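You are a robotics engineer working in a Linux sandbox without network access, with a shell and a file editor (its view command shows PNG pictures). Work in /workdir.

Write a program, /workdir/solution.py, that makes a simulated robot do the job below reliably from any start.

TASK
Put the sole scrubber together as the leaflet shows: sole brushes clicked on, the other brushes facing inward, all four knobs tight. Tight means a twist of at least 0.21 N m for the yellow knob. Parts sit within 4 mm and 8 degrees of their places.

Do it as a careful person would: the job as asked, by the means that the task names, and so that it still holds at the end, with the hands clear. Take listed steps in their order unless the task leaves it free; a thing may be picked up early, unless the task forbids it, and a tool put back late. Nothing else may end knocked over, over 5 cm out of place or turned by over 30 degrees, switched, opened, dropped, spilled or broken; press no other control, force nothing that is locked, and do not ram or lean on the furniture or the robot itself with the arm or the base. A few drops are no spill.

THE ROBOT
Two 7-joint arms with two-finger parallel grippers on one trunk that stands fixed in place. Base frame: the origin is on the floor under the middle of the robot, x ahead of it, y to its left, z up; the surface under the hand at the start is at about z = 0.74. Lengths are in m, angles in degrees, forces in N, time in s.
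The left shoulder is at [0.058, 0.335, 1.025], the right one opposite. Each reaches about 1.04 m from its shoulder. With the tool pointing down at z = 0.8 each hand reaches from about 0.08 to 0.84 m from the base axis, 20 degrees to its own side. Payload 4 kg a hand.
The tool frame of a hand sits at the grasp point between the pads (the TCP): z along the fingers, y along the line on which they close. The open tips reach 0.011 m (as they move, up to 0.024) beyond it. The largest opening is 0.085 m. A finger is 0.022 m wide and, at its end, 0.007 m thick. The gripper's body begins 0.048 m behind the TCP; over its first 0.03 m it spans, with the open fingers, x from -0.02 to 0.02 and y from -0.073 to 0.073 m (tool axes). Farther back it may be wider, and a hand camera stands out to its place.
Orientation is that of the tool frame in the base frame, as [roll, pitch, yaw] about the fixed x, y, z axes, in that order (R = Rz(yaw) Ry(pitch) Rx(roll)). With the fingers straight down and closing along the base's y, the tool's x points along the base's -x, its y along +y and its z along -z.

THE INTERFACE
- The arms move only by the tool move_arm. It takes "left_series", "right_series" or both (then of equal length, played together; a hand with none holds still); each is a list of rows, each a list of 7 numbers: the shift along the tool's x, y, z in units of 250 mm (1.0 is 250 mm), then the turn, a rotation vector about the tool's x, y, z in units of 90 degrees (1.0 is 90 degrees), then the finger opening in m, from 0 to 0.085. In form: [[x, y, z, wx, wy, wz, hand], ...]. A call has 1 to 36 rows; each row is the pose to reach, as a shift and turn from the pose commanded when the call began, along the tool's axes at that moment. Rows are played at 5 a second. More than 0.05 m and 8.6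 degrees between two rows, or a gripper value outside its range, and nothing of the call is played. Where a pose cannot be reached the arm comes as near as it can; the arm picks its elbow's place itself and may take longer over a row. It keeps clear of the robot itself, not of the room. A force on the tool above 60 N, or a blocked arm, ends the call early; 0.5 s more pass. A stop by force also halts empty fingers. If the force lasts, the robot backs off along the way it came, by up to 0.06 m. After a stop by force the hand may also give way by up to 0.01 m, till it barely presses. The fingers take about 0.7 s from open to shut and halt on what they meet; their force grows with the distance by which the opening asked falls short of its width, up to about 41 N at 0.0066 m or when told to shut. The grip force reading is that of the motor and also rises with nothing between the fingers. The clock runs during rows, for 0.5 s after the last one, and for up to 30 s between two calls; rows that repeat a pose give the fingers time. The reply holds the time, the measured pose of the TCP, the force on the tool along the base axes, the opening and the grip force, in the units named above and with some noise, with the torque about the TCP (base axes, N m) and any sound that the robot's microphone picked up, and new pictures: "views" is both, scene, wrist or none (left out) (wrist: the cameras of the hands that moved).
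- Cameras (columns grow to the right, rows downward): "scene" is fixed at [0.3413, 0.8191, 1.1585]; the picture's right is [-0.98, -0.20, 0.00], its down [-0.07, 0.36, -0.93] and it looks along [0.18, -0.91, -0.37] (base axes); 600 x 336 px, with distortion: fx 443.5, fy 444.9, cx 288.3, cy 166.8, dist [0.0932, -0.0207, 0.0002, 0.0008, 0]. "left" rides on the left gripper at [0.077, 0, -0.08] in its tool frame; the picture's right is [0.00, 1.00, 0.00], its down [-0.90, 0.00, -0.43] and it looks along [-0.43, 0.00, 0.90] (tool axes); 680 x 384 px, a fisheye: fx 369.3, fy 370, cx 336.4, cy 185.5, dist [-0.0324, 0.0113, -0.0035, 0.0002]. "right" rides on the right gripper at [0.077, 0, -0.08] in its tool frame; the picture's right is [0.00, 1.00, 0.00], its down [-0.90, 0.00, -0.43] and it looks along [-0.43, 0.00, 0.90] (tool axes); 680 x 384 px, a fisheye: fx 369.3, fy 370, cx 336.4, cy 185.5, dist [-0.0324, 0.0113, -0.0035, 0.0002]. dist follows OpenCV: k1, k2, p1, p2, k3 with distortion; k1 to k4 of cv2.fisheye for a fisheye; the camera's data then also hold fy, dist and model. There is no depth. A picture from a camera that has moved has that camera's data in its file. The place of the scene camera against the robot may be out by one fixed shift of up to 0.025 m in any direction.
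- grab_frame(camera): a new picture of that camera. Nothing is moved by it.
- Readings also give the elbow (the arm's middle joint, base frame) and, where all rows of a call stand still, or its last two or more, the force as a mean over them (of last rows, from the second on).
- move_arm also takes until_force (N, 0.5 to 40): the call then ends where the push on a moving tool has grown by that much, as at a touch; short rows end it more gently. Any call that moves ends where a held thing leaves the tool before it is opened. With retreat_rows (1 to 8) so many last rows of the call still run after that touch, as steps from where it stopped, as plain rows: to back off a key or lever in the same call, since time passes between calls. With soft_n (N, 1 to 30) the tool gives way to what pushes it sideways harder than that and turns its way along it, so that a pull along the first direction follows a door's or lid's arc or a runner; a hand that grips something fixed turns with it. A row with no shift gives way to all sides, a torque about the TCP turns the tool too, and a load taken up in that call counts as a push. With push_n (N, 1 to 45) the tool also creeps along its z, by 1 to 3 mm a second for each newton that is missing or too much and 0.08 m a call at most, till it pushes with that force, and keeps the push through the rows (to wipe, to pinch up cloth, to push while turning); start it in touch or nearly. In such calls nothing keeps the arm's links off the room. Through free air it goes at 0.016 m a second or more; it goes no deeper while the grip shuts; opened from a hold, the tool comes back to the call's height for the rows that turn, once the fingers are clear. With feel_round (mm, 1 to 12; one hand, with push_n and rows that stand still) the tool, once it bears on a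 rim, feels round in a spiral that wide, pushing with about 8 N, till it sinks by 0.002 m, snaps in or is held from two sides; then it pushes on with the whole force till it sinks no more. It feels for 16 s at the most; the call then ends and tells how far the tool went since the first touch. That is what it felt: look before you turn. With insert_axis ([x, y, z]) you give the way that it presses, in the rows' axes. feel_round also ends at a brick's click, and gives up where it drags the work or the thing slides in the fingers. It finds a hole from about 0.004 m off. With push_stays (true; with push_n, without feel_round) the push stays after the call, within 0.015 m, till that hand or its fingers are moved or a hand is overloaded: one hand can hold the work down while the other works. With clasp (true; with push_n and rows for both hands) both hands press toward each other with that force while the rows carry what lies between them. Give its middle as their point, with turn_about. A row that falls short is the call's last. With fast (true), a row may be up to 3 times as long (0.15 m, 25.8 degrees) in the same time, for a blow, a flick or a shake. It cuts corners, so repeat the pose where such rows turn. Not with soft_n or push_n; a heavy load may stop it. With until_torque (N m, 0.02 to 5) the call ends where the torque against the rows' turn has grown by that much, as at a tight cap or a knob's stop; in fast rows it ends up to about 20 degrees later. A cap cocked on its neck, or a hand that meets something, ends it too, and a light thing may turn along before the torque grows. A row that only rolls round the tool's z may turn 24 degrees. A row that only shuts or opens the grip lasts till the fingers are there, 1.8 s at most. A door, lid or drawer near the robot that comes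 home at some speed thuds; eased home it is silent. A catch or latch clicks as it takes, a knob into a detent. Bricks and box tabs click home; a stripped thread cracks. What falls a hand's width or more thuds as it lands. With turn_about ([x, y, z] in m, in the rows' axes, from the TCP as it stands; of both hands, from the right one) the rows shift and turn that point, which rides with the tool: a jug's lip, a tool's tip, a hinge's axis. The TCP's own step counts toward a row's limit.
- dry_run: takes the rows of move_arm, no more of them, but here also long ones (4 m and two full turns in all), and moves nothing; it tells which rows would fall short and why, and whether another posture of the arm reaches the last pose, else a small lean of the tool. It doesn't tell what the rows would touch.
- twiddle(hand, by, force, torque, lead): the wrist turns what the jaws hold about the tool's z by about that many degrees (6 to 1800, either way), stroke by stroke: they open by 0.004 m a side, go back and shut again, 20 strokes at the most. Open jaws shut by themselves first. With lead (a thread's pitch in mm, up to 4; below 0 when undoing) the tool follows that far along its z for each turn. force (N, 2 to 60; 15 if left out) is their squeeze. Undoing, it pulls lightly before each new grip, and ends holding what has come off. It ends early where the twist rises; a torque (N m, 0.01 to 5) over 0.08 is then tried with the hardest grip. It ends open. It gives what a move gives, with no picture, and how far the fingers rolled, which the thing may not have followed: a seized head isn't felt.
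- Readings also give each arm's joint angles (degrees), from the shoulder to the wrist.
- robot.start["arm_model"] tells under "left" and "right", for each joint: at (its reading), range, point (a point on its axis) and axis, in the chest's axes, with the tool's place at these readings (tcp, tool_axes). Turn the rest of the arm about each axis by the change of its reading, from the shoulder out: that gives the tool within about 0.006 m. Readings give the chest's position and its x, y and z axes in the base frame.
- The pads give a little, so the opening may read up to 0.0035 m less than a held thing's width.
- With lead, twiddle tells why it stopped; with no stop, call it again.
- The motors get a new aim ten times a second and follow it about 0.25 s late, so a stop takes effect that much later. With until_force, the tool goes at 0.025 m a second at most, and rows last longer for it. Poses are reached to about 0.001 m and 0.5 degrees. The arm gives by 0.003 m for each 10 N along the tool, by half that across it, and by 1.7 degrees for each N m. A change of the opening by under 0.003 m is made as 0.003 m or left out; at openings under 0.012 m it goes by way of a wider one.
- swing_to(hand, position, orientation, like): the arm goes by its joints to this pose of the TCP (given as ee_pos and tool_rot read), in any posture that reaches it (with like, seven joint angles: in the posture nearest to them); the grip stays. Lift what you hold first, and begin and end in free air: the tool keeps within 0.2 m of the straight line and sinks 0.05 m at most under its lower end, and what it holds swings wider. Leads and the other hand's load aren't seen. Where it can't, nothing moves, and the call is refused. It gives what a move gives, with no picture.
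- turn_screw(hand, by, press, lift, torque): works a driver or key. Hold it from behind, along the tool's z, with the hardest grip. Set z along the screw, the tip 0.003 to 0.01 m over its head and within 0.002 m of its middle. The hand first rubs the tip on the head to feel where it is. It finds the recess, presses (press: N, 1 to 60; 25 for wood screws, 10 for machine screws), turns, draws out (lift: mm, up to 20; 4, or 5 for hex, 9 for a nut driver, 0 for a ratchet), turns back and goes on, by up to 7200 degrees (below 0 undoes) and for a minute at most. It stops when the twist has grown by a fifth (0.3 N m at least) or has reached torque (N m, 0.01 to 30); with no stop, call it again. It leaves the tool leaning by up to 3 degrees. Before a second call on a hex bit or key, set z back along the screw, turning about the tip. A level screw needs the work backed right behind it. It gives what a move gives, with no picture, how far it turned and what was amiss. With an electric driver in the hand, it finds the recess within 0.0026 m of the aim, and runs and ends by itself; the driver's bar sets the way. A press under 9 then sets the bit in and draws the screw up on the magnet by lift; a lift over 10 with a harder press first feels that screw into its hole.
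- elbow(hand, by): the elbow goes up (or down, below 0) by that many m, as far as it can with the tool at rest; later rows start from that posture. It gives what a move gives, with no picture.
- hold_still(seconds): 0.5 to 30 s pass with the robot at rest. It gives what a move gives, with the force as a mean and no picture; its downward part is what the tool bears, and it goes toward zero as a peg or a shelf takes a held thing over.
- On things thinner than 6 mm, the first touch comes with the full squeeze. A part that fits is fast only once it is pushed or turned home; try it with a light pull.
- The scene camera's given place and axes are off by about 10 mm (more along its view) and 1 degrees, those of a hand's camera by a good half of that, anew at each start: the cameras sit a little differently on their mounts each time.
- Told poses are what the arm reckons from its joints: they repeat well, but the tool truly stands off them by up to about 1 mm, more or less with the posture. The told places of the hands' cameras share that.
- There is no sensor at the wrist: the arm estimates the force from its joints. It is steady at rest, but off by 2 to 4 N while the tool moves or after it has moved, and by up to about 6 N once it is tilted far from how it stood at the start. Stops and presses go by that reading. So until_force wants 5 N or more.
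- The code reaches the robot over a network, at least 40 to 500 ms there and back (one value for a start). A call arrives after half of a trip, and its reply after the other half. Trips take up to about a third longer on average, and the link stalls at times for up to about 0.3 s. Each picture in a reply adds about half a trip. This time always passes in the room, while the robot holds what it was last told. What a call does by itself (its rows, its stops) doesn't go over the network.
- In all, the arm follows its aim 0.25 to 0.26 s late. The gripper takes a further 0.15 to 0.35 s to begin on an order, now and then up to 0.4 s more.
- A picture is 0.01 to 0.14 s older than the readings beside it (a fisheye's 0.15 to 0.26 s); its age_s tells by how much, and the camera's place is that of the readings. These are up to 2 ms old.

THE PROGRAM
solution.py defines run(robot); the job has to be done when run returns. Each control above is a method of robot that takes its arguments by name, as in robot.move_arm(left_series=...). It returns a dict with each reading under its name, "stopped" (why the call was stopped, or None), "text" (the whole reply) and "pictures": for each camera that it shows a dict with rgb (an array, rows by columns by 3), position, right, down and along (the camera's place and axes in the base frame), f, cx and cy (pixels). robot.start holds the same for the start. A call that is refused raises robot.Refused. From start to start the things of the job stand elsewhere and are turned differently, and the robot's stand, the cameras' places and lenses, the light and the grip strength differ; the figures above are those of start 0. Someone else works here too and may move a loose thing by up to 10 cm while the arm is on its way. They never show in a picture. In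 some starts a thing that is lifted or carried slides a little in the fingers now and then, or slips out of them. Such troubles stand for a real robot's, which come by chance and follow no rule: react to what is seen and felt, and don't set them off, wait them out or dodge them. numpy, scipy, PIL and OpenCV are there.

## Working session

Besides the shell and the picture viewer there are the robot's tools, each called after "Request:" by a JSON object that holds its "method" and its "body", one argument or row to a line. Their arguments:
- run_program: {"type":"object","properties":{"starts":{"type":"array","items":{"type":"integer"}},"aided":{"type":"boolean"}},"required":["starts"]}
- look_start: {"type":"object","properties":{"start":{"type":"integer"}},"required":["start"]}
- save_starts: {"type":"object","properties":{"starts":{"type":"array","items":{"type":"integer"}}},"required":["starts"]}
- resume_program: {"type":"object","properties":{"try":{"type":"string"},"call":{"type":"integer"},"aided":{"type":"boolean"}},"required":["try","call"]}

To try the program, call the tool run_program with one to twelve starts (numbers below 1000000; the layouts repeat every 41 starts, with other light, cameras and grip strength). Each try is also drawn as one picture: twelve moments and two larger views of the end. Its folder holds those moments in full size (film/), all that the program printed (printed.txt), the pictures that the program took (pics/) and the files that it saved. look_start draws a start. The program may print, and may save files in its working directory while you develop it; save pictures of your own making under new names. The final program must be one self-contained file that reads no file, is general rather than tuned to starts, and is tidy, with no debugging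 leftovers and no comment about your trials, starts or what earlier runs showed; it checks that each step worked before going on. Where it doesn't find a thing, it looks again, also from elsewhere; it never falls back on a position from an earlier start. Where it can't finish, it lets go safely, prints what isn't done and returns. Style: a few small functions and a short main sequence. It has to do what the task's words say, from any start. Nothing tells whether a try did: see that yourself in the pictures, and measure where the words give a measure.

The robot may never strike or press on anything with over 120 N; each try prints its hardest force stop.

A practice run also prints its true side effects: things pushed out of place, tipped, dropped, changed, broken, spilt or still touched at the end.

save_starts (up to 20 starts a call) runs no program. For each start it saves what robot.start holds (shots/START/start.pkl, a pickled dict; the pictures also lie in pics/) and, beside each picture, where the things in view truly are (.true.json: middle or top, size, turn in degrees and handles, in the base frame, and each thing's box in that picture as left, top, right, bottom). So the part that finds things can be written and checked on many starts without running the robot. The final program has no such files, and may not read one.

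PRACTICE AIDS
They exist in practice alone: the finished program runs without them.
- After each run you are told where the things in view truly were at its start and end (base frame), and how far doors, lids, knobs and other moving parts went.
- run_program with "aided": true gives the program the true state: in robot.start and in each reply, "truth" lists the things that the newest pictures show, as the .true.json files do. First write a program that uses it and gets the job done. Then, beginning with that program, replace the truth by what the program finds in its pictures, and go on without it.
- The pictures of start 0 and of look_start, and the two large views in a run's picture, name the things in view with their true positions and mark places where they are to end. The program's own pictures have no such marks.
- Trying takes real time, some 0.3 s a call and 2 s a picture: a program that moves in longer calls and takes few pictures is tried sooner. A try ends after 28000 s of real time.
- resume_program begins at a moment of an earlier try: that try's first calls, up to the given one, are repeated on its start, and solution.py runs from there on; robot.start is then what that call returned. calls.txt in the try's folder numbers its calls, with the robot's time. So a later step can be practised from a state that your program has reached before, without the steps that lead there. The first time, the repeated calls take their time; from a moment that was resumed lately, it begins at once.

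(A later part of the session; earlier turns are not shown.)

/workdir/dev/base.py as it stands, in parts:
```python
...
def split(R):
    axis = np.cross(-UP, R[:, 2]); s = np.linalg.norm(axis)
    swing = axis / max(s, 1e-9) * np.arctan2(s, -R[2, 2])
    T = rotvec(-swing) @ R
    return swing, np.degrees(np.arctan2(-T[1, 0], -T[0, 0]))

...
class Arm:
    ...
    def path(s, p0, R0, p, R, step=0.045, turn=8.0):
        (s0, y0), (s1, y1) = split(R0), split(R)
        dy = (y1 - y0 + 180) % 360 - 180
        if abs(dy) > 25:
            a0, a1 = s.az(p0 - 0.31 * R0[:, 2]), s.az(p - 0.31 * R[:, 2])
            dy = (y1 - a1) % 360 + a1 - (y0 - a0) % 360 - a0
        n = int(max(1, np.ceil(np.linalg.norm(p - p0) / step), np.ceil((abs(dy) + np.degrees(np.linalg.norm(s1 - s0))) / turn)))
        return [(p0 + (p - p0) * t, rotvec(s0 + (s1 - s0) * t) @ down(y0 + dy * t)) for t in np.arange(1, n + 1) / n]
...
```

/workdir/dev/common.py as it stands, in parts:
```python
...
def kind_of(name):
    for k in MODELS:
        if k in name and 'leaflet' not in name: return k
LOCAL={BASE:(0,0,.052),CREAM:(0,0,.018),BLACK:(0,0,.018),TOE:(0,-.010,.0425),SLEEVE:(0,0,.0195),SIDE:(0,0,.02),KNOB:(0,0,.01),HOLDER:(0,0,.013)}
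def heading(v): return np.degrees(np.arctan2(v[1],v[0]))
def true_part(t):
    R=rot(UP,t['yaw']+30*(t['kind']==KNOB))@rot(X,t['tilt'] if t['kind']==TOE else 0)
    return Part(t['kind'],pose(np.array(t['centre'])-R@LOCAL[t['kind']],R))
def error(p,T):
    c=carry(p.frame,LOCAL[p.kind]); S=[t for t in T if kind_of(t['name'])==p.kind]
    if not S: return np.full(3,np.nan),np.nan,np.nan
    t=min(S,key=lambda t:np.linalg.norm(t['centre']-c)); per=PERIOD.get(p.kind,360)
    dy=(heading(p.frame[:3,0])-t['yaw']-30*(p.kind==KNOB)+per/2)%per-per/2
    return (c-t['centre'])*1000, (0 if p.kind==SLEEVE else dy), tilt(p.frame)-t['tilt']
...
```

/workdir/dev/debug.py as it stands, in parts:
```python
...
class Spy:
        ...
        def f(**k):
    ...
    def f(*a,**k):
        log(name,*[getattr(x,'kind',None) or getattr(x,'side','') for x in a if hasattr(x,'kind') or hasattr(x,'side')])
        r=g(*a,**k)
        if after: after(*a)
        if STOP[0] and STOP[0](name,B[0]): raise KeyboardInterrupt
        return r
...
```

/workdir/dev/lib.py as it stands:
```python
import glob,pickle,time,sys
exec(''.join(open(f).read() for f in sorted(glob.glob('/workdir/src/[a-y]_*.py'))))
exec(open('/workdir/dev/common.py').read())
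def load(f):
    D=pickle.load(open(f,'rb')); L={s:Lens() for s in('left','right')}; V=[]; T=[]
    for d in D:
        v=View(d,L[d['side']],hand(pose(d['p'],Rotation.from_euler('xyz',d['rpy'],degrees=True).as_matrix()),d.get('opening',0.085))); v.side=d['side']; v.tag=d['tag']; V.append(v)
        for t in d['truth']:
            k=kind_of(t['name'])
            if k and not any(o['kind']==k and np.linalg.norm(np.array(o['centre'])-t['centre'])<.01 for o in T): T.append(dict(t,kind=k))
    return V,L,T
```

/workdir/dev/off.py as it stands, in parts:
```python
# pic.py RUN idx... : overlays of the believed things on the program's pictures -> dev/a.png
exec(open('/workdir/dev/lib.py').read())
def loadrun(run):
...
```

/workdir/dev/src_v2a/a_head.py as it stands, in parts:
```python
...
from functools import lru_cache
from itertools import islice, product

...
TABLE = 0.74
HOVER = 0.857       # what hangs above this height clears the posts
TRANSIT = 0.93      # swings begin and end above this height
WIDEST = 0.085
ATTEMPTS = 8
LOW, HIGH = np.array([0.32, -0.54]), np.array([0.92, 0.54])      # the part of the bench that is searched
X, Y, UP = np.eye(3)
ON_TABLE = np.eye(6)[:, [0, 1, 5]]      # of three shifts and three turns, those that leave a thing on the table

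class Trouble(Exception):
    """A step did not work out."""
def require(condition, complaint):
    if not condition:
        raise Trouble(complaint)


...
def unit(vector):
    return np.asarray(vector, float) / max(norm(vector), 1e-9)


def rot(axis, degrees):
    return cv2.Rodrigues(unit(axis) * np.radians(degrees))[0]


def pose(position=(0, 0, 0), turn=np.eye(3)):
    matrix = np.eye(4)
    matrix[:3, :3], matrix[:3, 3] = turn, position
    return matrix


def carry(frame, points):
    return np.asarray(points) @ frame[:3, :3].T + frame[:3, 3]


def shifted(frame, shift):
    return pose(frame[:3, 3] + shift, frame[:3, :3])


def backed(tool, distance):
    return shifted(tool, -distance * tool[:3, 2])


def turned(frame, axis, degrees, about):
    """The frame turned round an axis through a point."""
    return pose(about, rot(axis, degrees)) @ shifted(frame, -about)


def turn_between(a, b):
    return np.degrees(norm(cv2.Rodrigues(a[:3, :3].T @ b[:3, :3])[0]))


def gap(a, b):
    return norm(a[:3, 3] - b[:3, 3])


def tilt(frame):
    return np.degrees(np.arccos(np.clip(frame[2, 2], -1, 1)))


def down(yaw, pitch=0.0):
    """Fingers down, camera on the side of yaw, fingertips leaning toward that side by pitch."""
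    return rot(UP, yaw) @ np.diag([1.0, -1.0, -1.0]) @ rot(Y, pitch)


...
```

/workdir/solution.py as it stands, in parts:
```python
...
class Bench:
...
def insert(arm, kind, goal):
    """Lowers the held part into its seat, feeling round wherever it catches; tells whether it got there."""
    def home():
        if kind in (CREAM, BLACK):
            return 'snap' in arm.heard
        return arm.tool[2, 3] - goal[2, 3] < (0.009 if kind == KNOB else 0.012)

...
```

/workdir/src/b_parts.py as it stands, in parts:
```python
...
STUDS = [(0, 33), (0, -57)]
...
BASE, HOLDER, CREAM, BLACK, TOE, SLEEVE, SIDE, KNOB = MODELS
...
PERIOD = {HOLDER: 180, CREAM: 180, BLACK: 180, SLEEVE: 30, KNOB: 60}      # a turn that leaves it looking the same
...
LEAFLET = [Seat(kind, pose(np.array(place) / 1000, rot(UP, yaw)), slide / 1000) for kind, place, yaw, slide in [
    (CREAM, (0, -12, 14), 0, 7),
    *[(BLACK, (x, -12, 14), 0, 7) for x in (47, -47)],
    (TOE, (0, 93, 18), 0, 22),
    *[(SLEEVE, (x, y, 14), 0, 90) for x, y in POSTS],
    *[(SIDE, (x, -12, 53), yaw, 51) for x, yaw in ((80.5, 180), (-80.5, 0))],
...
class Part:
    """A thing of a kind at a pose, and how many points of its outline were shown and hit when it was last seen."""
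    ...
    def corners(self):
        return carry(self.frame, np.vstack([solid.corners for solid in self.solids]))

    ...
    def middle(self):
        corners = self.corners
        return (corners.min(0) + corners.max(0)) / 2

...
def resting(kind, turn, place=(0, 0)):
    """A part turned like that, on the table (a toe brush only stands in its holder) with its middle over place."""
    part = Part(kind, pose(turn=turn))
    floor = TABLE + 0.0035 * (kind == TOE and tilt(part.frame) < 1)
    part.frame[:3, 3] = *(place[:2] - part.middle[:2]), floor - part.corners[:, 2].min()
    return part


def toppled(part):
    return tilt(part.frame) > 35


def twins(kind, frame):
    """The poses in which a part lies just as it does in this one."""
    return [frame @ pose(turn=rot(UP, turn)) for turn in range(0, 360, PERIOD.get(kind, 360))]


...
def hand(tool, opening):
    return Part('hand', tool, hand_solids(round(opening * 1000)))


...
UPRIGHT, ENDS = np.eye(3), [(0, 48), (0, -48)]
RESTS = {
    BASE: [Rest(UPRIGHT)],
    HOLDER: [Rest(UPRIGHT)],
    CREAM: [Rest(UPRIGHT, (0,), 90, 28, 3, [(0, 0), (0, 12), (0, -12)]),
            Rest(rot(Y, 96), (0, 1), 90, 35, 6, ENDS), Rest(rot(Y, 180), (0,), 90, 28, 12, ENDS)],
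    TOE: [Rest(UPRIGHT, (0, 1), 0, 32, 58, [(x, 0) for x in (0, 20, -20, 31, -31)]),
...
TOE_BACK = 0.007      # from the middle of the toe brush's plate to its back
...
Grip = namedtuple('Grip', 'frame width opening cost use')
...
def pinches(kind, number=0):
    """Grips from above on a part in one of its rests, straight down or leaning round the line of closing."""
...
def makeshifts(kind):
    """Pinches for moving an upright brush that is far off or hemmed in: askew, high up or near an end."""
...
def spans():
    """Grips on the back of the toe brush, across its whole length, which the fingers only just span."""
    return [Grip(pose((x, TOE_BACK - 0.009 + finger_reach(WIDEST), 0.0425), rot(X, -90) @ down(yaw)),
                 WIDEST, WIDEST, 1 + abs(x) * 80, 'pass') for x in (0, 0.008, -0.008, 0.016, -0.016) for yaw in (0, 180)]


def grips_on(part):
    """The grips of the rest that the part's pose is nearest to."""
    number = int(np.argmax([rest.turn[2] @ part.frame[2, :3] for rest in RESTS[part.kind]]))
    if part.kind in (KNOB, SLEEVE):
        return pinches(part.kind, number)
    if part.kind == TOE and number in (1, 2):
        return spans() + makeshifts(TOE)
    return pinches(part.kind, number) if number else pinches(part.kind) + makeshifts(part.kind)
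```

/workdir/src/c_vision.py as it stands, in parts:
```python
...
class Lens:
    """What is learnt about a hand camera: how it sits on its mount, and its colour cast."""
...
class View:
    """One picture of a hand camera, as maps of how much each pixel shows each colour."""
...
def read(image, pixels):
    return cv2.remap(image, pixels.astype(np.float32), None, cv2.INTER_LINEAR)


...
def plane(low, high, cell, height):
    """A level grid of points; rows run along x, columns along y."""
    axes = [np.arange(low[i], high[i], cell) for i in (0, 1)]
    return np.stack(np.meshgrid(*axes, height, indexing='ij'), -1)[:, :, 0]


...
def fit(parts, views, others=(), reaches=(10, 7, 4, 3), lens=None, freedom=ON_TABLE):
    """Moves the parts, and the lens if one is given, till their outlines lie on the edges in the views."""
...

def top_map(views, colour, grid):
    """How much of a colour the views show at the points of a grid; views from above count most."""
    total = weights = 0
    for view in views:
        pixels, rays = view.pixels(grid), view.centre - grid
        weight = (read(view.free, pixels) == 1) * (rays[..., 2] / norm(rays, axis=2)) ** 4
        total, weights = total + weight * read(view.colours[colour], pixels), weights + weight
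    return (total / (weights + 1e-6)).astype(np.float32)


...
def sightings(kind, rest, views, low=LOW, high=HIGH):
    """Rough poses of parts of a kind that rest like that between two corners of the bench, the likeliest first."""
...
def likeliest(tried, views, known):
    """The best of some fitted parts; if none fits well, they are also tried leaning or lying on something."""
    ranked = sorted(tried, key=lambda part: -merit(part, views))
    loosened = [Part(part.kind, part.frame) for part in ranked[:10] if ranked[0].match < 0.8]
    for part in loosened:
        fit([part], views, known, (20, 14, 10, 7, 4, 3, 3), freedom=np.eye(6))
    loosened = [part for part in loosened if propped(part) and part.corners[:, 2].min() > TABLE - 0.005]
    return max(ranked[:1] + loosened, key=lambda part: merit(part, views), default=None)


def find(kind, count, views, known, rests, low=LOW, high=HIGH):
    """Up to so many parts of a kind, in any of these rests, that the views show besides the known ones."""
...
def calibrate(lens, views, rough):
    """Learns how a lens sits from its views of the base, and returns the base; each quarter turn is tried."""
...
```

```bash
cd /workdir && python3 - <<'E'
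p='src/a_head.py'; s=open(p).read()
s=s.replace("from itertools import islice, product","from itertools import combinations, islice, product")
s=s.replace("ATTEMPTS = 8","ATTEMPTS = 12")
s=s.replace("ON_TABLE = np.eye(6)[:, [0, 1, 5]]      # of three shifts and three turns, those that leave a thing on the table",
"ANY_WAY = np.eye(6)      # the three shifts and three turns that a fit may make\nON_TABLE, SHIFTS, NO_WAY = ANY_WAY[:, [0, 1, 5]], ANY_WAY[:, :3], ANY_WAY[:, :0]")
open(p,'w').write(s)

p='src/b_parts.py'; s=open(p).read()
s=s.replace('''    return [frame @ pose(turn=rot(UP, turn)) for turn in range(0, 360, PERIOD.get(kind, 360))]
''','''    frames = [frame @ pose(turn=rot(UP, turn)) for turn in range(0, 360, PERIOD.get(kind, 360))]
    if kind in (SLEEVE, SIDE) and abs(frame[2, 2]) < 0.7:
        frames += [twin @ turned(np.eye(4), X, 180, UP * 0.0195) for twin in frames]
    return frames
''')
s=s.replace("return spans() + makeshifts(TOE)","return spans() + pinches(TOE) + makeshifts(TOE)")
open(p,'w').write(s)

p='src/c_vision.py'; s=open(p).read()
s=s.replace("freedom=np.eye(6))","freedom=ANY_WAY)")
s=s.replace('''def top_map(views''','''def correct(part, views, others, reaches, freedom=ON_TABLE):
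    """Fits a part to the views, but keeps its old pose and says so if the newest view speaks against the fit."""
    before = part.frame
    fit([part], views, others, reaches, freedom=freedom)
    fit([part], views[-1:], others, (3,), freedom=NO_WAY)
    if part.match < 0.45 or part.shown < 8:
        part.frame = before
    return part.match >= 0.45 or part.shown < 8


def top_map(views''')
open(p,'w').write(s)
E
cat > src/d_arm.py <<'E'
# ---------------------------------------------------------------- the arms

class Arm:
    UPPER, FORE, HAND, STRETCH = 0.421, 0.314, 0.31, 0.722

    def __init__(self, robot, side):
        self.robot, self.side, self.sign = robot, side, 1 if side == 'left' else -1
        self.shoulder = np.array([0.06, 0.335 * self.sign, 1.025])
        self.lens, self.opening, self.parked, self.heard = Lens(), WIDEST, False, ''
        self.part = self.grip = self.hold = None      # what it holds, by which grip, and how that lies in the tool
        self.note(robot.start)

    def note(self, reply):
        turn = Rotation.from_euler('xyz', reply[self.side + '_tool_rot'], degrees=True).as_matrix()
        self.tool, self.width = pose(reply[self.side + '_ee_pos'], turn), reply[self.side + '_grip_width']
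        self.heard += ' '.join(line for line in reply['text'].splitlines() if line.startswith('heard'))
        if self.part:
            self.part.frame = self.tool @ self.hold

    def call(self, control, **arguments):
        """Runs a control, makes sure that a held part is still there, and returns why it stopped early, if it did."""
        reply = getattr(self.robot, control)(**arguments)
        self.note(reply)
        self.parked, stopped = False, reply['stopped'] or ''
        if self.part and ('left the tool' in stopped or not self.squeezing):
            kind, self.part = self.part.kind, None
            raise Trouble(f'the {kind} slipped out of the fingers')
        return stopped

    @property
    def squeezing(self):
        return self.width > self.opening + 0.0025

    def wrist(self, tool):
        return tool[:3, 3] - self.HAND * tool[:3, 2] - self.shoulder

    def joints(self, tool):
        """The joint angles for a pose, with the elbow up."""
        x, y, z = wrist = self.wrist(tool)
        a, b, c = self.UPPER, self.FORE, norm(wrist)
        bearing, elbow = np.arctan2(y, x), np.arccos(np.clip((c * c - a * a - b * b) / (2 * a * b), -1, 1))
        lean = np.arccos(z / c) - np.arctan2(b * np.sin(elbow), a + b * np.cos(elbow))
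        rest = (rot(UP, np.degrees(bearing)) @ rot(Y, np.degrees(lean + elbow))).T @ tool[:3, :3]
        return np.degrees([-self.sign * bearing, lean, 0, elbow, self.sign * np.arctan2(rest[1, 2], rest[0, 2]),
                           np.arccos(np.clip(rest[2, 2], -1, 1)), self.sign * np.arctan2(-rest[2, 1], rest[2, 0])])

    def strain(self, tool):
        """Near 0 for an easy pose, 1 at the edge of what the arm can do, and infinite beyond."""
        if norm(self.wrist(tool)) > self.STRETCH:
            return np.inf
        elbow, roll, bend, twist = np.abs(self.joints(tool)[3:])
        room = min(elbow - 21, 140 - elbow, 150 - roll, bend - 15, 112 - bend, (165 - twist) / 2)
        return 1 / (1 + room / 10) if room > 0 else np.inf

    def gripper(self):
        return hand(self.tool, self.width)

    def look(self):
        return View(self.robot.grab_frame(camera=self.side)['pictures'][self.side], self.lens, self.gripper())

    def follow(self, poses, **options):
        """Plays poses of the tool as rows."""
        steps = inv(self.tool) @ np.array(poses)
        turns = Rotation.from_matrix(steps[:, :3, :3]).as_rotvec(degrees=True)
        rows = np.c_[steps[:, :3, 3] / 0.25, turns / 90, np.full(len(steps), self.opening)]
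        return self.call('move_arm', **{self.side + '_series': rows.tolist()}, **options)

    def line(self, goal, stride):
        count = int(min(34, max(gap(self.tool, goal) / stride, turn_between(self.tool, goal) / 6))) + 1
        turn = cv2.Rodrigues(self.tool[:3, :3].T @ goal[:3, :3])[0]
        return [pose(self.tool[:3, 3] * (1 - share) + goal[:3, 3] * share,
                     self.tool[:3, :3] @ cv2.Rodrigues(turn * share)[0])
                for share in np.arange(1, count + 1) / count] + [goal]

    def move(self, goal, stride=0.025):
        """Goes straight to a pose through free air, and once more if it ends beside it."""
        for _ in range(2):
            stopped = self.follow(self.line(goal, stride))
            require(not stopped, f'the {self.side} arm was {stopped}')
            if gap(self.tool, goal) < 0.003:
                break
        require(gap(self.tool, goal) < 0.01, f'the {self.side} arm fell short')

    def feel(self, goal, force=6, stride=0.004):
        """Goes slowly toward a pose, and tells whether it touched something on the way."""
        return bool(self.follow(self.line(goal, stride), until_force=force))

    def press(self, force, **options):
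        """Pushes straight down."""
        return self.follow([self.tool] * 4, push_n=force, insert_axis=(-self.tool[2, :3]).tolist(), **options)

    def fingers(self, opening):
        self.opening = float(np.clip(opening, 0, WIDEST))
        self.follow([self.tool])

    def spread(self, opening):
        if abs(self.opening - opening) > 0.002:
            self.fingers(opening)

    def swing_straight(self, tool):
        angles = Rotation.from_matrix(tool[:3, :3]).as_euler('xyz', degrees=True)
        stopped = self.call('swing_to', hand=self.side, position=tool[:3, 3].tolist(), orientation=angles.tolist(),
                            like=self.joints(tool).tolist())
        require(not stopped, f'the swing of the {self.side} arm was {stopped}')

    def swing(self, tool):
        """Goes to a pose by its joints, by way of an easy pose if there is no direct way."""
        try:
            self.swing_straight(tool)
        except self.robot.Refused:
            self.swing_straight(pose((0.52, 0.2 * self.sign, 1.06), down(0)))
            self.swing_straight(tool)

    def above(self, tool, height):
        """The pose raised till all that the hand carries is that high, and drawn in if the arm needs it."""
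        things = [hand(tool, self.width)] + ([Part(self.part.kind, tool @ self.hold)] if self.part else [])
        tool = shifted(tool, UP * max(height - min(thing.corners[:, 2].min() for thing in things), 0))
        wrist = self.wrist(tool)
        excess = norm(wrist[:2]) - np.sqrt((self.STRETCH - 0.0005) ** 2 - wrist[2] ** 2)
        return shifted(tool, -unit(wrist * (1, 1, 0)) * max(excess, 0))

    def rise(self):
        for height in (HOVER, TRANSIT):
            goal = self.above(self.tool, height)
            if goal[2, 3] - self.tool[2, 3] > 0.005:
                self.move(goal)

    def travel(self, tool):
        """Goes up, and over to a pose high above the given one."""
        self.rise()
        self.swing(self.above(tool, TRANSIT))

    def park(self):
        if not self.parked:
            self.travel(pose((0.36, 0.5 * self.sign, 1.1), down(30 * self.sign)))
            self.parked = True

    def reach_for(self, part, grip):
        goal = part.frame @ grip.frame
        self.feel(goal)
        require(gap(self.tool, goal) < 0.005, f'the fingers met something by the {part.kind}')

    def grasp(self, part, grip):
        self.fingers(grip.width - 0.012)
        if abs(self.width - grip.width) > (0.004 if grip.use == 'mount' else 0.008):
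            self.fingers(grip.opening)
            raise Trouble(f'the fingers did not close on the {part.kind} as they should')
        self.part, self.grip, self.hold = part, grip, inv(grip.frame)
        self.hold[2, 3] = (inv(self.tool) @ part.frame)[2, 3]

    def let_go(self, room=0.009):
        self.part = None
        self.fingers(self.width + room)


E
cat > src/e_plan.py <<'E'
# ---------------------------------------------------------------- planning

Way = namedtuple('Way', 'cost arm grip frame')      # an arm has a grip on a part that is at a frame
Route = namedtuple('Route', 'cost pick put')


def cheapest(choices):
    return min((choice for choice in choices if choice and choice[0] < np.inf), key=lambda choice: choice[0], default=None)


def without(things, *parts):
    return [thing for thing in things if thing not in parts]


def points_near(place, things):
    """Points on the things that a hand at that place could meet."""
    points = np.vstack([np.zeros((0, 3))] + [thing.skin for thing in things])
    return points[norm(points - place, axis=1) < 0.22]


def crowding(tool, opening, points):
    """A cost that grows as a hand that comes to a pose nears the points, and is infinite if it meets them or the table."""
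    gripper = hand(tool, opening)
    if gripper.corners[:, 2].min() < TABLE:
        return np.inf
    room = min(gripper.distance(points), 0.02)
    if room > 0.001 and tilt(tool) < 175:
        room = min(room, hand(backed(tool, 0.055), opening).distance(points))
    return 0.008 / (room + 0.004) if room > 0.001 else np.inf


def ways(arms, part, grips, things):
    """The best way for each arm and grip to hold a part among the things, and to lift it clear."""
    points, frames = points_near(part.middle, without(things, part)), twins(part.kind, part.frame)
    rise = UP * (HOVER - part.corners[:, 2].min())
    for grip, arm in product(grips, arms):
        best = Way(np.inf, arm, grip, None)
        for frame in frames:
            tool = frame @ grip.frame
            cost = grip.cost + arm.strain(shifted(tool, rise)) if tilt(tool) > STEEPEST else np.inf
            if cost < best.cost and arm.strain(tool) < np.inf:
                best = cheapest([best, Way(cost + crowding(tool, grip.opening, points), arm, grip, frame)]) or best
        if best.cost < np.inf:
            yield best


def seat_ways(arms, seat, base, things):
    """The ways to put a part into its seat; a knob has to be held from straight above."""
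    grips = [grip for grip in pinches(seat.kind) if seat.kind != KNOB or tilt(grip.frame) > 179]
    return ways(arms, Part(seat.kind, base.frame @ seat.frame), grips, things)


def pick_ways(arms, part, things):
    return ways(arms, part, grips_on(part), things)


def same_hand(picks, puts):
    """The cheapest route by one arm with one grip."""
    return cheapest(Route(pick.cost + put.cost, pick, put) for pick, put in product(picks, puts)
                    if pick.arm is put.arm and pick.grip is put.grip)


def meeting(giver, given, taker, taken):
    """The cost and the pose of a part in mid-air where one arm can take it from the other by these grips."""
    first, second = given[:3, 2], taken[:3, 2]
    across, below = unit(first - second), unit(first + second)
    choices = []
    for yaw, lean, x in product((0, 20, -20), (0, 20, 40), (0.5, 0.56)):
        turn = rot(UP, yaw) @ rot(Y, -lean) @ np.c_[-Y * giver.sign, -UP, X * giver.sign]
        frame = pose((x, 0, 0.99), turn @ np.c_[across, below, np.cross(across, below)].T)
        cost = giver.strain(frame @ given) + taker.strain(frame @ taken) + taker.strain(backed(frame @ taken, 0.13))
        choices.append((cost, frame))
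    return cheapest(choices) or (np.inf, None)


def two_hands(picks, puts):
    """The cheapest route with a pick by one arm and a put by the other, with room for both hands on the part."""
    best = Route(np.inf, None, None)
    for pick, put in sorted(product(picks, puts), key=lambda pair: pair[0].cost + pair[1].cost):
        given, taken, cost = pick.grip, put.grip, pick.cost + put.cost
        if pick.arm is not put.arm and cost + 2 < best.cost and -0.9 < given.frame[:3, 2] @ taken.frame[:3, 2] < 0.6:
            room = hand(taken.frame, taken.opening).distance(hand(given.frame, given.opening).skin)
            if room > 0.006:
                cost += 0.02 / room + meeting(pick.arm, given.frame, put.arm, taken.frame)[0]
                best = cheapest([best, Route(cost, pick, put)]) or best
    return cheapest([best])


def route(picks, puts):
    """The cheapest route by one hand or, for a brush that has toppled, by two."""
    return same_hand(picks, puts) or two_hands([pick for pick in picks if pick.grip.use == 'pass'], puts)


def free_places(area, kind, turn, things, margin):
    """Parts of a kind on bare spots of an area, those before the robot's middle first."""
    for spot in sorted(plane(LOW, HIGH, 0.02, TABLE).reshape(-1, 3), key=lambda spot: norm(spot[:2] - (0.5, 0))):
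        points = points_near(spot, things) if cv2.pointPolygonTest(area, spot[:2], False) > 0 else spot[None]
        if norm(points[:, :2] - spot[:2], axis=1).min(initial=1) > margin + 0.012:
            for yaw in range(0, PERIOD.get(kind, 360) if turn is UPRIGHT else 360, 30):
                part = resting(kind, rot(UP, yaw) @ turn, spot)
                inside = all(cv2.pointPolygonTest(area, corner[:2], True) > -0.01 for corner in part.corners)
                if inside and part.distance(points) > margin:
                    yield part


def handy(arms, part, things, puts):
    """Whether a part can be mounted from where it lies or, if it is a small one that has toppled, be stood up."""
    picks = list(pick_ways(arms, part, things))
    if part.kind in (KNOB, SLEEVE) and toppled(part):
        return any(tilt(pick.grip.frame) > STEEPEST for pick in picks)
    return bool(route(picks, puts))


def removal(bench, kind, picks, base):
    """A bare place and a route to it by one of the picks; it keeps clear of the scrubber with its base at that pose."""
    seats, things = [seat for seat in bench.unfilled if seat.kind == kind], [*bench.things, base]
    finished = things + [Part(seat.kind, base.frame @ seat.frame) for seat in bench.unfilled]
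    puts = [way for seat in seats for way in seat_ways(bench.arms, seat, base, [base])]
    for (margin, choosy), rest in product(((0.022, True), (0.012, True), (0.012, False)), RESTS[kind]):
        frames = twins(kind, pose(turn=rest.turn))
        fitting = [pick for pick in picks if any(tilt(frame @ pick.grip.frame) > STEEPEST for frame in frames)][:8]
        for place in islice(free_places(bench.area, kind, rest.turn, finished, margin), 150 if fitting else 0):
            best = cheapest(same_hand([pick], ways([pick.arm], place, [pick.grip], things)) for pick in fitting)
            if best and (not choosy or handy(bench.arms, place, finished, puts)):
                return place, best
    raise Trouble(f'there is no room to put the {kind} down')


def within_reach(arms, base):
    """Whether the arms can get at the seats that are hardest to reach, with the base at that pose."""
    return all(any(seat_ways(arms, seat, base, [])) for seat in reversed(LEAFLET) if seat.kind in (KNOB, TOE))


def base_shift(arms, base, fixtures):
    """The shortest shift of the base that brings all its seats within reach, with some to spare."""
    for shift in sorted((np.array([x, y, 0]) / 100 for x in range(-12, 0) for y in range(-6, 7)),
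                        key=lambda shift: norm(shift * (1, 1.5, 1))):
        moved = Part(BASE, shifted(base.frame, shift))
        if all(moved.distance(thing.skin) > min(0.012, base.distance(thing.skin) - 0.001) for thing in fixtures):
            if within_reach(arms, Part(BASE, shifted(moved.frame, X * 0.008))):
                return shift
    raise Trouble('the base cannot be brought within reach')


def choose(bench):
    """The cheapest route of a part into one of the seats that come next in the leaflet, with that part and seat."""
    kind, things, choices = bench.unfilled[0].kind, bench.things, []
    picks = {part: list(pick_ways(bench.arms, part, things)) for part in bench.loose if part.kind == kind}
    require(picks, f'a {kind} is not in sight')
    for seat in (seat for seat in bench.unfilled if seat.kind == kind):
        puts = list(seat_ways(bench.arms, seat, bench.base, things))
        choices += [(route(found, puts), part, seat) for part, found in picks.items()]
    return min((choice for choice in choices if choice[0]), key=lambda choice: choice[0].cost, default=None)


def in_the_way(bench, part, seat):
    """Another part that lies in the seat, or that could no longer be gripped with the seat filled."""
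    things, filled = without(bench.things, part), bench.seated(seat)
    for other in without(bench.loose, part):
        room = filled.distance(other.skin)
        if room < 0.15 and any(pick_ways(bench.arms, other, things)):
            if room < 0.003 or not any(pick_ways(bench.arms, other, things + [filled])):
                return other


def first_to_move(bench, parts):
    """One of these parts that can be gripped or, if all are hemmed in, a neighbour that keeps the fingers off."""
    def free(part, *gone):
        return any(pick_ways(bench.arms, part, without(bench.things, *gone)))

    for count, part in product((0, 1, 2), parts):
        neighbours = sorted(without(bench.loose, part), key=lambda other: part.distance(other.skin))[:4]
        for gone in combinations(neighbours, count):
            if free(part, *gone):
                for other in filter(free, gone or [part]):
                    return other
    raise Trouble(f'the {parts[0].kind} cannot be gripped where it is')


E
python3 - <<'E'
p='/workdir/src/a_head.py'; s=open(p).read()
s=s.replace("WIDEST = 0.085\n","WIDEST = 0.085\nSTEEPEST = 124      # fingers that work on the bench point at least so many degrees away from straight up\n")
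open(p,'w').write(s)
E
cat > src/f_bench.py <<'E'
# ---------------------------------------------------------------- the bench

# Where the left hand takes its pictures of the bench (x, y, z, yaw, pitch); the right hand mirrors it.
OVERVIEWS = [(0.47, 0.25, 1.06, 0, 25), (0.66, 0.25, 1.06, 0, 25), (0.62, 0.04, 1.0, -90, 20), (0.56, 0, 1.02, 75, 10)]
CLOSE_UPS = [(0.42, 0.08, 0.97, 0, 25), (0.44, 0.36, 0.97, 0, 25), (0.66, 0.38, 0.97, 0, 25), (0.64, 0.1, 0.97, 0, 25)]


class Bench:
    """The arms, and what is known of the things before them."""

    def __init__(self, robot):
        self.arms = [Arm(robot, 'left'), Arm(robot, 'right')]
        self.base = self.area = None      # area: the outline of the patch on which the parts lay
        self.holders, self.loose, self.filled = [], [], []
        self.begun = None      # the seat to which a part was brought without the step being finished

    @property
    def unfilled(self):
        return [seat for seat in LEAFLET if not any(seat is other for other in self.filled)]

    @property
    def things(self):
        return [self.base, *self.holders, *self.loose, *map(self.seated, self.filled)]

    def missing(self, kind):
        return sum(seat.kind == kind for seat in self.unfilled) - sum(part.kind == kind for part in self.loose)

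    def seated(self, seat):
        return Part(seat.kind, self.base.frame @ seat.frame)

    def other(self, arm):
        return self.arms[arm is self.arms[0]]

    def send(self, arm, tool):
        """Takes one arm high above a pose, with the other out of its way."""
        self.other(arm).park()
        arm.travel(tool)

    def look_from(self, arm, tool):
        self.send(arm, tool)
        return arm.look()

    def check(self, part, views, reaches=(14, 9, 5, 3)):
        """Fits a part to new views, in which it has to be about where it was thought to be."""
        require(correct(part, views, self.things, reaches) or toppled(part), f'the {part.kind} is not where it was')


def survey(bench, stations):
    for arm in bench.arms:
        arm.spread(WIDEST)
    return [bench.look_from(arm, pose((x, y * arm.sign, z), down(yaw * arm.sign, pitch)))
            for arm in bench.arms for x, y, z, yaw, pitch in stations]


def locate_base(bench, views):
    rough = next(sightings(BASE, RESTS[BASE][0], views), None)
    require(rough, 'the base is not in sight')
    if bench.area is None:
        for arm in bench.arms:
            bench.base = calibrate(arm.lens, [view for view in views if view.lens is arm.lens], rough)
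    else:
        quarters = [rough.frame @ pose(turn=rot(UP, turn)) for turn in (0, 90, 180, 270)]
        turn = min(quarters, key=lambda frame: turn_between(frame, bench.base.frame))
        trials = [Part(BASE, frame) for frame in (bench.base.frame, turn)]
        for bench.base in trials:
            fit([bench.base], views, bench.things, (24, 14, 9, 5, 3))
        bench.base = max(trials, key=lambda base: base.match)
    require(bench.base.match > 0.45, 'the base is not in full sight')


def locate_parts(bench, views, thorough):
    """Finds the parts that are still loose and tells whether all are there; only a thorough search minds every rest."""
    bench.loose = []
    locate_base(bench, views)
    for kind in (SIDE, TOE, KNOB, BLACK, CREAM, SLEEVE):
        rests = RESTS[kind] if thorough or kind == TOE else RESTS[kind][:1]
        bench.loose += find(kind, bench.missing(kind), views, bench.things, rests)
    if not bench.holders:
        standing = [Part(HOLDER, shifted(part.frame, UP * (TABLE - part.frame[2, 3])))
                    for part in bench.loose if part.kind == TOE and tilt(part.frame) < 12]
        bench.holders = standing or find(HOLDER, 1, views, bench.things, RESTS[HOLDER])
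    return len(bench.loose) == len(bench.unfilled)


def refine(bench, views):
    """Sharpens the lenses on the parts with clean edges, and then all poses."""
    crisp = [bench.base] + [part for part in bench.loose if part.kind in (KNOB, SLEEVE, SIDE) and tilt(part.frame) < 1]
    for arm in bench.arms if bench.area is None else []:
        fit(crisp, [view for view in views if view.lens is arm.lens], bench.things, (4, 3), arm.lens)
    fit([bench.base, *bench.loose], views, bench.things, (4, 3))


def study_toe_brush(bench, views):
    """A toe brush that lies on its bristles hides them from above, so it is looked at from both sides."""
    for toe in [part for part in bench.loose if part.kind == TOE and tilt(part.frame) > 12]:
        for arm in bench.arms:
            turns = [rot(UP, arm.sign * bearing) for bearing in (90, 70, 110, 50, 130)]
            tools = [pose(toe.middle + turn @ (0.24, 0, 0.2), turn @ down(0, -20)) for turn in turns]
            views = views + [bench.look_from(arm, tool) for tool in [tool for tool in tools if arm.strain(tool) < 0.7][:1]]
        bench.loose.remove(toe)
        bench.loose += find(TOE, 1, views, bench.things, RESTS[TOE], toe.middle[:2] - 0.1, toe.middle[:2] + 0.1) or [toe]


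def take_stock(bench):
    """Looks the bench over; from nearer as well if a part is missing, or if it is not the first time."""
    views = survey(bench, OVERVIEWS)
    if bench.area is not None or not locate_parts(bench, views, thorough=False):
        views += survey(bench, CLOSE_UPS)
        locate_parts(bench, views, thorough=True)
    refine(bench, views)
    study_toe_brush(bench, views)
    if bench.area is None:
        bench.area = cv2.convexHull(np.vstack([thing.corners[:, :2] for thing in bench.things]).astype(np.float32))


E
cat > src/g_job.py <<'E'
# ---------------------------------------------------------------- handling

def approach(bench, arm, part, grip):
    """Brings the open fingers close before a grip on a part, correcting the part's pose by sight."""
    arm.spread(grip.opening)
    overview = bench.look_from(arm, backed(part.frame @ grip.frame, 0.055))
    bench.check(part, [overview])
    arm.move(arm.above(backed(part.frame @ grip.frame, 0.055), HOVER))
    arm.move(backed(part.frame @ grip.frame, 0.055))
    bench.check(part, [overview, arm.look()], (8, 5, 3))
    arm.move(backed(part.frame @ grip.frame, 0.04))


def straddle(arm, toe, grip):
    """Gets the fingers over the toe brush's whole length: one pushes its foot while the other comes down past its head."""
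    def stage(push, lean, height):
        tool = turned(shifted(grip.frame, Y * 0.004), -X, lean, Y * (TOE_BACK - 0.005))
        return toe.frame @ shifted(tool, (0, height, push))

    arm.move(stage(-0.005, 10, 0.015))
    require(not arm.feel(stage(-0.005, 10, 0)), 'a finger landed on something by the toe brush')
    arm.move(stage(0.003, 10, 0), 0.002)
    arm.follow([stage(0.003 * (1 + share), 10 * (1 - share), 0) for share in np.linspace(0.05, 1, 20)], until_force=15)
    arm.feel(stage(0.006, 0, -0.004), 15)


def pick(bench, part, way):
    arm, grip, part.frame = way.arm, way.grip, way.frame
    bench.loose.remove(part)
    approach(bench, arm, part, grip)
    if grip.width == WIDEST:
        straddle(arm, part, grip)
    else:
        arm.reach_for(part, grip)
    arm.grasp(part, grip)
    arm.rise()


def check_in_hand(bench, arm, view):
    """Notes it if the held part has slid or pivoted between the pads."""
    part, (x, y, z) = arm.part, arm.tool[:3, :3].T
    seen, slides = Part(part.kind, part.frame), np.c_[np.r_[x, 0 * x], np.r_[z, 0 * z], np.r_[0 * y, y]]
    if part.kind != SLEEVE:
        correct(seen, [view], bench.things, (40, 30, 20, 12, 7, 4, 3), slides[:, :3 if part.kind == TOE else 1])
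    if norm(seen.middle - part.middle) > 0.002 or turn_between(seen.frame, part.frame) > 3:
        part.frame, arm.hold = seen.frame, inv(arm.tool) @ seen.frame


def take_over(taker, giver, grip):
    """Closes in on the part in the other hand, correcting its place by sight, and grips it."""
    part, views = giver.part, []
    for distance, reaches in ((0.11, (20, 14, 9, 5, 3)), (0.055, (14, 9, 5, 3)), (0.04, (8, 5, 3))):
        views.append(taker.look())
        correct(part, views, [giver.gripper()], reaches, SHIFTS)
        taker.move(backed(part.frame @ grip.frame, distance))
    taker.reach_for(part, grip)
    taker.grasp(part, grip)


def hand_over(bench, giver, put):
    """Passes the held part to the other arm in mid-air."""
    taker, grip = put.arm, put.grip
    frame = meeting(giver, inv(giver.hold), taker, grip.frame)[1]
    require(frame is not None, f'the hands cannot meet on the {giver.part.kind}')
    beside = shifted(backed(frame @ grip.frame, 0.13), Y * taker.sign * 0.1)
    check_in_hand(bench, giver, bench.look_from(giver, frame @ inv(giver.hold)))
    taker.spread(grip.opening)
    taker.swing(beside)
    try:
        take_over(taker, giver, grip)
    except Trouble:
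        taker.move(backed(taker.tool, 0.05))
        taker.move(beside)
        raise
    giver.let_go(0.014)
    giver.move(backed(giver.tool, 0.05), 0.005)
    giver.move(shifted(backed(giver.tool, 0.05), Y * giver.sign * 0.1))


def put_down(bench, place, way):
    """Lowers the held part onto a place till it rests there, and lets go."""
    arm = way.arm
    goal = way.frame @ inv(arm.hold)
    bench.send(arm, goal)
    arm.move(arm.above(goal, HOVER))
    arm.move(shifted(goal, UP * 0.04))
    arm.feel(shifted(goal, -UP * 0.012))
    landed = gap(arm.tool, goal) < 0.01
    arm.let_go(0.012)
    arm.move(backed(arm.tool, 0.03), 0.01)
    arm.rise()
    require(landed, f'the {place.kind} did not come down as it should')
    bench.loose.append(place)


def relocate(bench, part, base):
    """Takes a part to a place where it is handy and keeps clear of the scrubber, with its base at that pose."""
    picks = sorted(pick_ways(bench.arms, part, bench.things), key=lambda way: way.cost)
    place, best = removal(bench, part.kind, picks, base)
    pick(bench, part, best.pick)
    put_down(bench, place, best.put)


def base_grips(bench, shift):
    """Grips to draw the base by: on the middle stud of its near end or, once that is covered, on the brush there."""
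    if bench.filled:
        return [grip._replace(frame=LEAFLET[0].frame @ grip.frame) for grip in pinches(CREAM)]
    stud = min(np.array(STUDS) / 1000, key=lambda stud: carry(bench.base.frame, (*stud, 0))[0])
    frames = [pose((*stud, 0.0395), down(yaw)) for yaw in (0, 90, 180, 270)]
    return [Grip(frame, 0.008, 0.03, 3 - 3 * abs((bench.base.frame @ frame)[:3, 1] @ unit(shift)), 'mount')
            for frame in frames]


def drag_base(bench, shift):
    base, handle = bench.base, Part(BASE, bench.base.frame)
    way = cheapest(ways(bench.arms, handle, base_grips(bench, shift), bench.things))
    require(way, 'the base cannot be gripped')
    arm, grip = way.arm, way.grip
    approach(bench, arm, base, grip)
    arm.reach_for(base, grip)
    arm.grasp(handle, grip)
    start, arm.part = arm.tool, None
    arm.feel(shifted(start, shift), 38)
    arm.feel(shifted(start, shift + unit(shift) * 0.004), 38)
    base.frame = shifted(base.frame, (arm.tool - start)[:3, 3] * (1, 1, 0))
    arm.let_go(0.02)
    arm.rise()
    bench.check(base, [arm.look()], (30, 20, 12, 7, 4, 3))


def bring_base_near(bench):
    """The knobs can only be turned from straight above, so a base that stands too far off is drawn nearer."""
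    for _ in range(12):
        if within_reach(bench.arms, bench.base):
            return
        shift = base_shift(bench.arms, bench.base, bench.holders)
        goal = Part(BASE, shifted(bench.base.frame, shift * (1 + 0.008 / norm(shift))))
        ahead = [part for part in bench.loose
                 if goal.distance(part.skin) < min(0.012, bench.base.distance(part.skin) - 0.002)]
        if ahead:
            relocate(bench, first_to_move(bench, ahead), goal)
        else:
            drag_base(bench, shift)
    raise Trouble('the base is still out of reach')


# ---------------------------------------------------------------- assembling

def on_post(arm):
    """Whether the held part is caught from both sides, as it is on a post; it ends midway between them."""
    start, across, stops = arm.tool, unit(arm.tool[:3, 0] * (1, 1, 0)), []
    for side in (0.005, -0.005):
        if not arm.feel(shifted(start, across * side), stride=0.001):
            break
        stops.append(arm.tool[:3, 3])
    arm.move(pose(np.mean(stops, 0), start[:3, :3]) if len(stops) == 2 else start, 0.002)
    return len(stops) == 2


def click_on(arm, goal):
    """Presses the held sole brush onto its studs, feeling round for them if need be; tells whether it clicked."""
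    arm.heard = ''
    for options in ({}, {'feel_round': 5}, {}):
        arm.feel(lowered(arm.tool, goal))
        arm.press(30, **options)
        if 'snap' in arm.heard:
            return True
    return False


def lowered(tool, goal):
    """The pose straight below the tool, a little deeper than the goal."""
    return shifted(tool, UP * (goal[2, 3] - 0.007 - tool[2, 3]))


def slide_on(arm, goal):
    """Lowers the held part onto its posts or into its slot, feeling round where it catches; tells whether it is home."""
    for round_trips_left in (2, 1, 0):
        touched = arm.feel(lowered(arm.tool, goal))
        if touched and arm.tool[2, 3] - goal[2, 3] < 0.011 and (arm.part.kind not in (KNOB, SLEEVE) or on_post(arm)):
            return turn_between(arm.tool, goal) < 5
        if not (touched and round_trips_left and arm.press(8, feel_round=5)):
            return False


def tighten(arm):
    """Runs the knob in the fingers down its thread till the twist is well over what counts as tight."""
    start, arm.part = arm.tool[:3, 3], None
    for turns in range(1, 11):
        arm.heard = ''
        stopped = arm.call('twiddle', hand=arm.side, by=360, force=15, torque=0.45, lead=LEAD * 1000)
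        arm.opening = arm.width
        if 'torque asked for' in stopped:
            return turns
        require('thud' not in arm.heard, 'a knob came off its post')
        arm.feel(pose(start - UP * LEAD * min(turns, 5), down(heading(arm.tool))), stride=0.002)
    raise Trouble('a knob does not get tight')


def finish_step(bench, seat, arm):
    """Lets go of a part in its seat; a knob is tightened first, and the toe brush is looked at afterwards."""
    if seat.kind == KNOB:
        tighten(arm)
    else:
        arm.let_go()
    if seat.kind == TOE:
        arm.move(backed(arm.tool, 0.06), 0.01)
        seen = bench.seated(seat)
        fit([seen], [arm.look()], bench.things, (20, 14, 9, 5, 3), freedom=ANY_WAY)
        require(seen.match > 0.45 and turn_between(seen.frame, bench.seated(seat).frame) < 7, 'the toe brush sits askew')
    bench.filled.append(seat)
    bench.begun = None
    arm.rise()


def mount(bench, seat, way):
    """Takes the held part to its seat, lines it up by sight and puts it in."""
    arm, place, felt = way.arm, inv(bench.base.frame) @ way.frame, np.zeros(3)

    def goal(height=0.0):
        return shifted(bench.base.frame @ place @ inv(arm.hold), felt + UP * height)

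    overview = bench.look_from(arm, goal())
    bench.check(bench.base, [overview])
    bench.begun = seat
    arm.move(arm.above(goal(), HOVER))
    for _ in range(3):
        arm.move(goal(seat.slide + 0.014))
        view = arm.look()
        check_in_hand(bench, arm, view)
        bench.check(bench.base, [overview, view], (8, 5, 3))
        arm.move(goal(seat.slide + 0.01))
        if (click_on if seat.kind in (CREAM, BLACK) else slide_on)(arm, goal()):
            return finish_step(bench, seat, arm)
        if seat.kind == TOE and arm.tool[2, 3] < goal(seat.slide - 0.004)[2, 3]:
            felt += goal()[:3, 1] * (inv(goal()) @ arm.tool)[1, 3]
        arm.move(shifted(arm.tool, UP * (goal(seat.slide + 0.014) - arm.tool)[2, 3]), 0.01)
    raise Trouble(f'the {seat.kind} does not go into its place')


def resume_step(bench):
    """A part that has gone missing by its seat may be in it: it is felt for there, and its step is finished."""
    seat, bench.begun = bench.begun, None
    way = seat and bench.missing(seat.kind) and cheapest(seat_ways(bench.arms, seat, bench.base, bench.things))
    if way:
        arm, part, tool = way.arm, Part(seat.kind, way.frame), way.frame @ way.grip.frame
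        arm.spread(way.grip.opening)
        bench.send(arm, tool)
        arm.move(arm.above(tool, HOVER + 0.02))
        arm.reach_for(part, way.grip)
        arm.grasp(part, way.grip)
        bench.begun = seat
        if seat.kind in (KNOB, SLEEVE):
            finish_step(bench, seat, arm)
        else:
            mount(bench, seat, way)


def fill_next_seat(bench):
    """Does the leaflet's next step, after moving what hinders it."""
    for _ in range(6):
        best, part, seat = choose(bench) or (None, None, bench.unfilled[0])
        hindrance = in_the_way(bench, part, seat)
        if best and not hindrance:
            pick(bench, part, best.pick)
            if best.put.arm is not best.pick.arm:
                hand_over(bench, best.pick.arm, best.put)
            return mount(bench, seat, best.put)
        wanted = [hindrance] if hindrance else [part for part in bench.loose if part.kind == seat.kind]
        relocate(bench, first_to_move(bench, wanted), bench.base)
    raise Trouble(f'there is no way to bring a {seat.kind} to its place')


def free_hands(bench):
    """Takes the hands up, and puts down whatever they hold."""
    for arm in bench.arms:
        if arm.squeezing and not arm.part:
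            arm.let_go(0.012)
        arm.rise()
    for arm in bench.arms:
        if arm.part:
            held = Way(0, arm, arm.grip._replace(frame=inv(arm.hold)), None)
            place, best = removal(bench, arm.part.kind, [held], bench.base)
            put_down(bench, place, best.put)


def assemble(bench):
    free_hands(bench)
    take_stock(bench)
    resume_step(bench)
    bring_base_near(bench)
    while bench.unfilled:
        fill_next_seat(bench)


def clear_off(bench):
    free_hands(bench)
    for arm in bench.arms:
        arm.park()


def persist(robot, bench, work, attempts):
    """Does some work, and begins it anew from where things stand whenever a step does not work out."""
    for _ in range(attempts):
        try:
            return work(bench)
        except (Trouble, robot.Refused) as trouble:
            print(trouble)


def run(robot):
    bench = Bench(robot)
    persist(robot, bench, assemble, ATTEMPTS)
    persist(robot, bench, clear_off, 3)
    print('Not done: ' + ', '.join(seat.kind for seat in bench.unfilled) if bench.unfilled else 'The scrubber is together.')
E
python3 - <<'E'
p='/workdir/src/a_head.py'; s=open(p).read()
s=s.replace("ATTEMPTS = 12","LEAD = 0.00125      # how far a knob sinks in a turn\nATTEMPTS = 12")
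s=s.replace('''def down(yaw''','''def heading(frame):
    return np.degrees(np.arctan2(frame[1, 0], frame[0, 0]))


def down(yaw''')
open(p,'w').write(s)
p='/workdir/dev/common.py'; s=open(p).read()
s=s.replace("def heading(v): return np.degrees(np.arctan2(v[1],v[0]))\n","").replace("heading(p.frame[:3,0])","heading(p.frame)")
open(p,'w').write(s)
E
cat dev/truth.py | head -30
```

```text
import json,glob
def things(s):
    out=[]
    for c in ('scene','right','left'):
        for t in json.load(open(f'/workdir/shots/{s}/pics/000_{c}.true.json'))['things']:
            if not any(o['name']==t['name'] and o['centre']==t['centre'] for o in out): out.append(t)
    return out
if __name__=='__main__':
    for name in ('scrubber base','red toe brush'):
        print(name)
        for s in range(30):
            for t in things(s):
                if t['name']==name: print(s,t['centre'],t['size'],t['yaw'],t['tilt'],t['foot_top_z'],{k:v for k,v in t.items() if k not in('name','centre','size','yaw','tilt','foot_top_z','box')})
    import numpy as np,collections
    D=collections.defaultdict(list)
    for s in range(30):
        for t in things(s): D[t['name']].append(t['centre']+[t.get('tilt',-1)])
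    for k,v in D.items():
        v=np.array(v); print(k,len(v),v.min(0),v.max(0))
```

```bash
cd /workdir && cat > dev/sim.py <<'E'
# kinematic check of the planner on true poses.  sim.py [-t kind/rest] starts...
exec(open('/workdir/dev/lib.py').read())
sys.path.insert(0,'dev'); from truth import things as TT
import traceback
class Fake:
    class Refused(Exception): pass
    start={s+k:v for s in('left','right') for k,v in(('_tool_rot',[180,0,0]),('_ee_pos',[.5,0,1]),('_grip_width',.085))}|{'text':''}
O=[]; B=[None]; FREE=[True]
def setpose(a,t):
    a.tool=t; a.parked=False
    if a.part: a.part.frame=t@a.hold
    if norm(a.wrist(t))>a.STRETCH+.004: O.append('[far %.0f]'%((norm(a.wrist(t))-a.STRETCH)*1000))
def follow(a,poses,**k):
    for t in poses:
        setpose(a,t)
        if B[0].base is not None and t[2,3]<.95 and not k:
            pts=points_near(t[:3,3],B[0].things)
            if hand(t,max(a.opening,a.grip.width if a.part else 0)).distance(pts)<-.002 and 'HIT' not in O[-1:]: O.append('HIT')
    if not a.part: a.width=a.opening
    return ''
Arm.follow=follow; Arm.swing=lambda a,t:setpose(a,t); Arm.look=lambda a:None
def grasp(a,part,grip): a.opening=grip.width-.012; a.width=grip.width; a.part,a.grip,a.hold=part,grip,inv(a.tool)@part.frame
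Arm.grasp=grasp
correct=lambda *a:True
def click_on(arm,goal): setpose(arm,goal); return True
slide_on=click_on
def tighten(arm): arm.let_go()
def finish_step(bench,seat,arm):
    arm.let_go(); bench.filled.append(seat); bench.begun=None; arm.rise()
def put_down(bench,place,way):
    arm=way.arm; goal=way.frame@inv(arm.hold); bench.send(arm,goal); arm.move(arm.above(goal,HOVER)); arm.feel(goal); arm.let_go(.012); arm.move(backed(arm.tool,.03)); arm.rise(); bench.loose.append(place)
def wrap(name,f):
    g=globals()[name]
    def h(*a): O.append(f(*a)); return g(*a)
    globals()[name]=h
sh=lambda k:k.split()[0]
wrap('put_down',lambda b,p,w:'move:%s(t%.0f,p%.0f)'%(sh(p.kind),tilt(p.frame),180-tilt(w.frame@w.grip.frame)))
wrap('drag_base',lambda b,s:'DRAG%.0f'%(norm(s)*100)); wrap('hand_over',lambda b,g,p:'pass:'+sh(g.part.kind))
def scenario(s,top):
    P=[true_part(dict(t,kind=kind_of(t['name']))) for t in TT(s) if kind_of(t['name'])]
    b=B[0]=Bench(Fake); b.base=[p for p in P if p.kind==BASE][0]; b.holders=[p for p in P if p.kind==HOLDER]; b.loose=[p for p in P if p.kind not in(BASE,HOLDER)]
    b.area=cv2.convexHull(np.vstack([t.corners[:,:2] for t in b.things]).astype(np.float32)); rng=np.random.default_rng(s)
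    try:
        bring_base_near(b)
        if top:
            k=[k for k in RESTS if top.split('/')[0] in k][0]; rest=RESTS[k][int(top.split('/')[1])]
            while b.unfilled[0].kind!=k: fill_next_seat(b)
            O.clear(); C=[p for p in b.loose if p.kind==k]; p=C[rng.integers(len(C))]; b.loose.remove(p)
            for i in range(200):
                q=resting(k,rot(UP,heading(p.frame)+(rng.normal()*25 if k not in(KNOB,SLEEVE) else rng.uniform(0,360))+180*rng.integers(2))@rest.turn,p.middle+rng.normal(size=3)*.03)
                if q.distance(points_near(q.middle,b.things))>.002 and q.corners[:,0].min()>.345: break
            b.loose.append(q); O.append(str(q.middle[:2].round(2)))
        while b.unfilled and not (top and not any(x.kind==k for x in b.unfilled)): fill_next_seat(b)
    except Trouble as t: O.append('TROUBLE %s'%t)
    except Exception: O.append(traceback.format_exc())
args=sys.argv[1:]; tops=[a for a in args if '/' in a] or [None]; S=[int(a) for a in args if '/' not in a] or range(30)
for top in tops:
  for s in S:
    O.clear(); t0=time.time(); scenario(s,top); print(top or '',s,*O,'%.0fs'%(time.time()-t0),flush=True)
E
(timeout 570 python3 dev/sim.py $(seq 0 14) > /tmp/a.txt 2>&1 & timeout 570 python3 dev/sim.py $(seq 15 29) > /tmp/b.txt 2>&1; wait; cat /tmp/a.txt /tmp/b.txt)
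```

```text
(no output)
```

```bash
cd /workdir && cat > /tmp/prof.py <<'E'
import faulthandler,sys; faulthandler.dump_traceback_later(20,exit=True)
sys.argv=['x','0']; exec(open('/workdir/dev/sim.py').read())
E
python3 /tmp/prof.py 2>&1 | tail -20
```

```text
Timeout (0:00:20)!
Thread 0x00007f8a458b3780 (most recent call first):
  File "<string>", line 176 in <genexpr>
  File "<string>", line 176 in distance
  File "<string>", line 806 in crowding
  File "<string>", line 820 in ways
  File "<string>", line 926 in choose
  File "<string>", line 1334 in fill_next_seat
  File "<string>", line 53 in scenario
  File "<string>", line 59 in <module>
  File "/tmp/prof.py", line 2 in <module>
```

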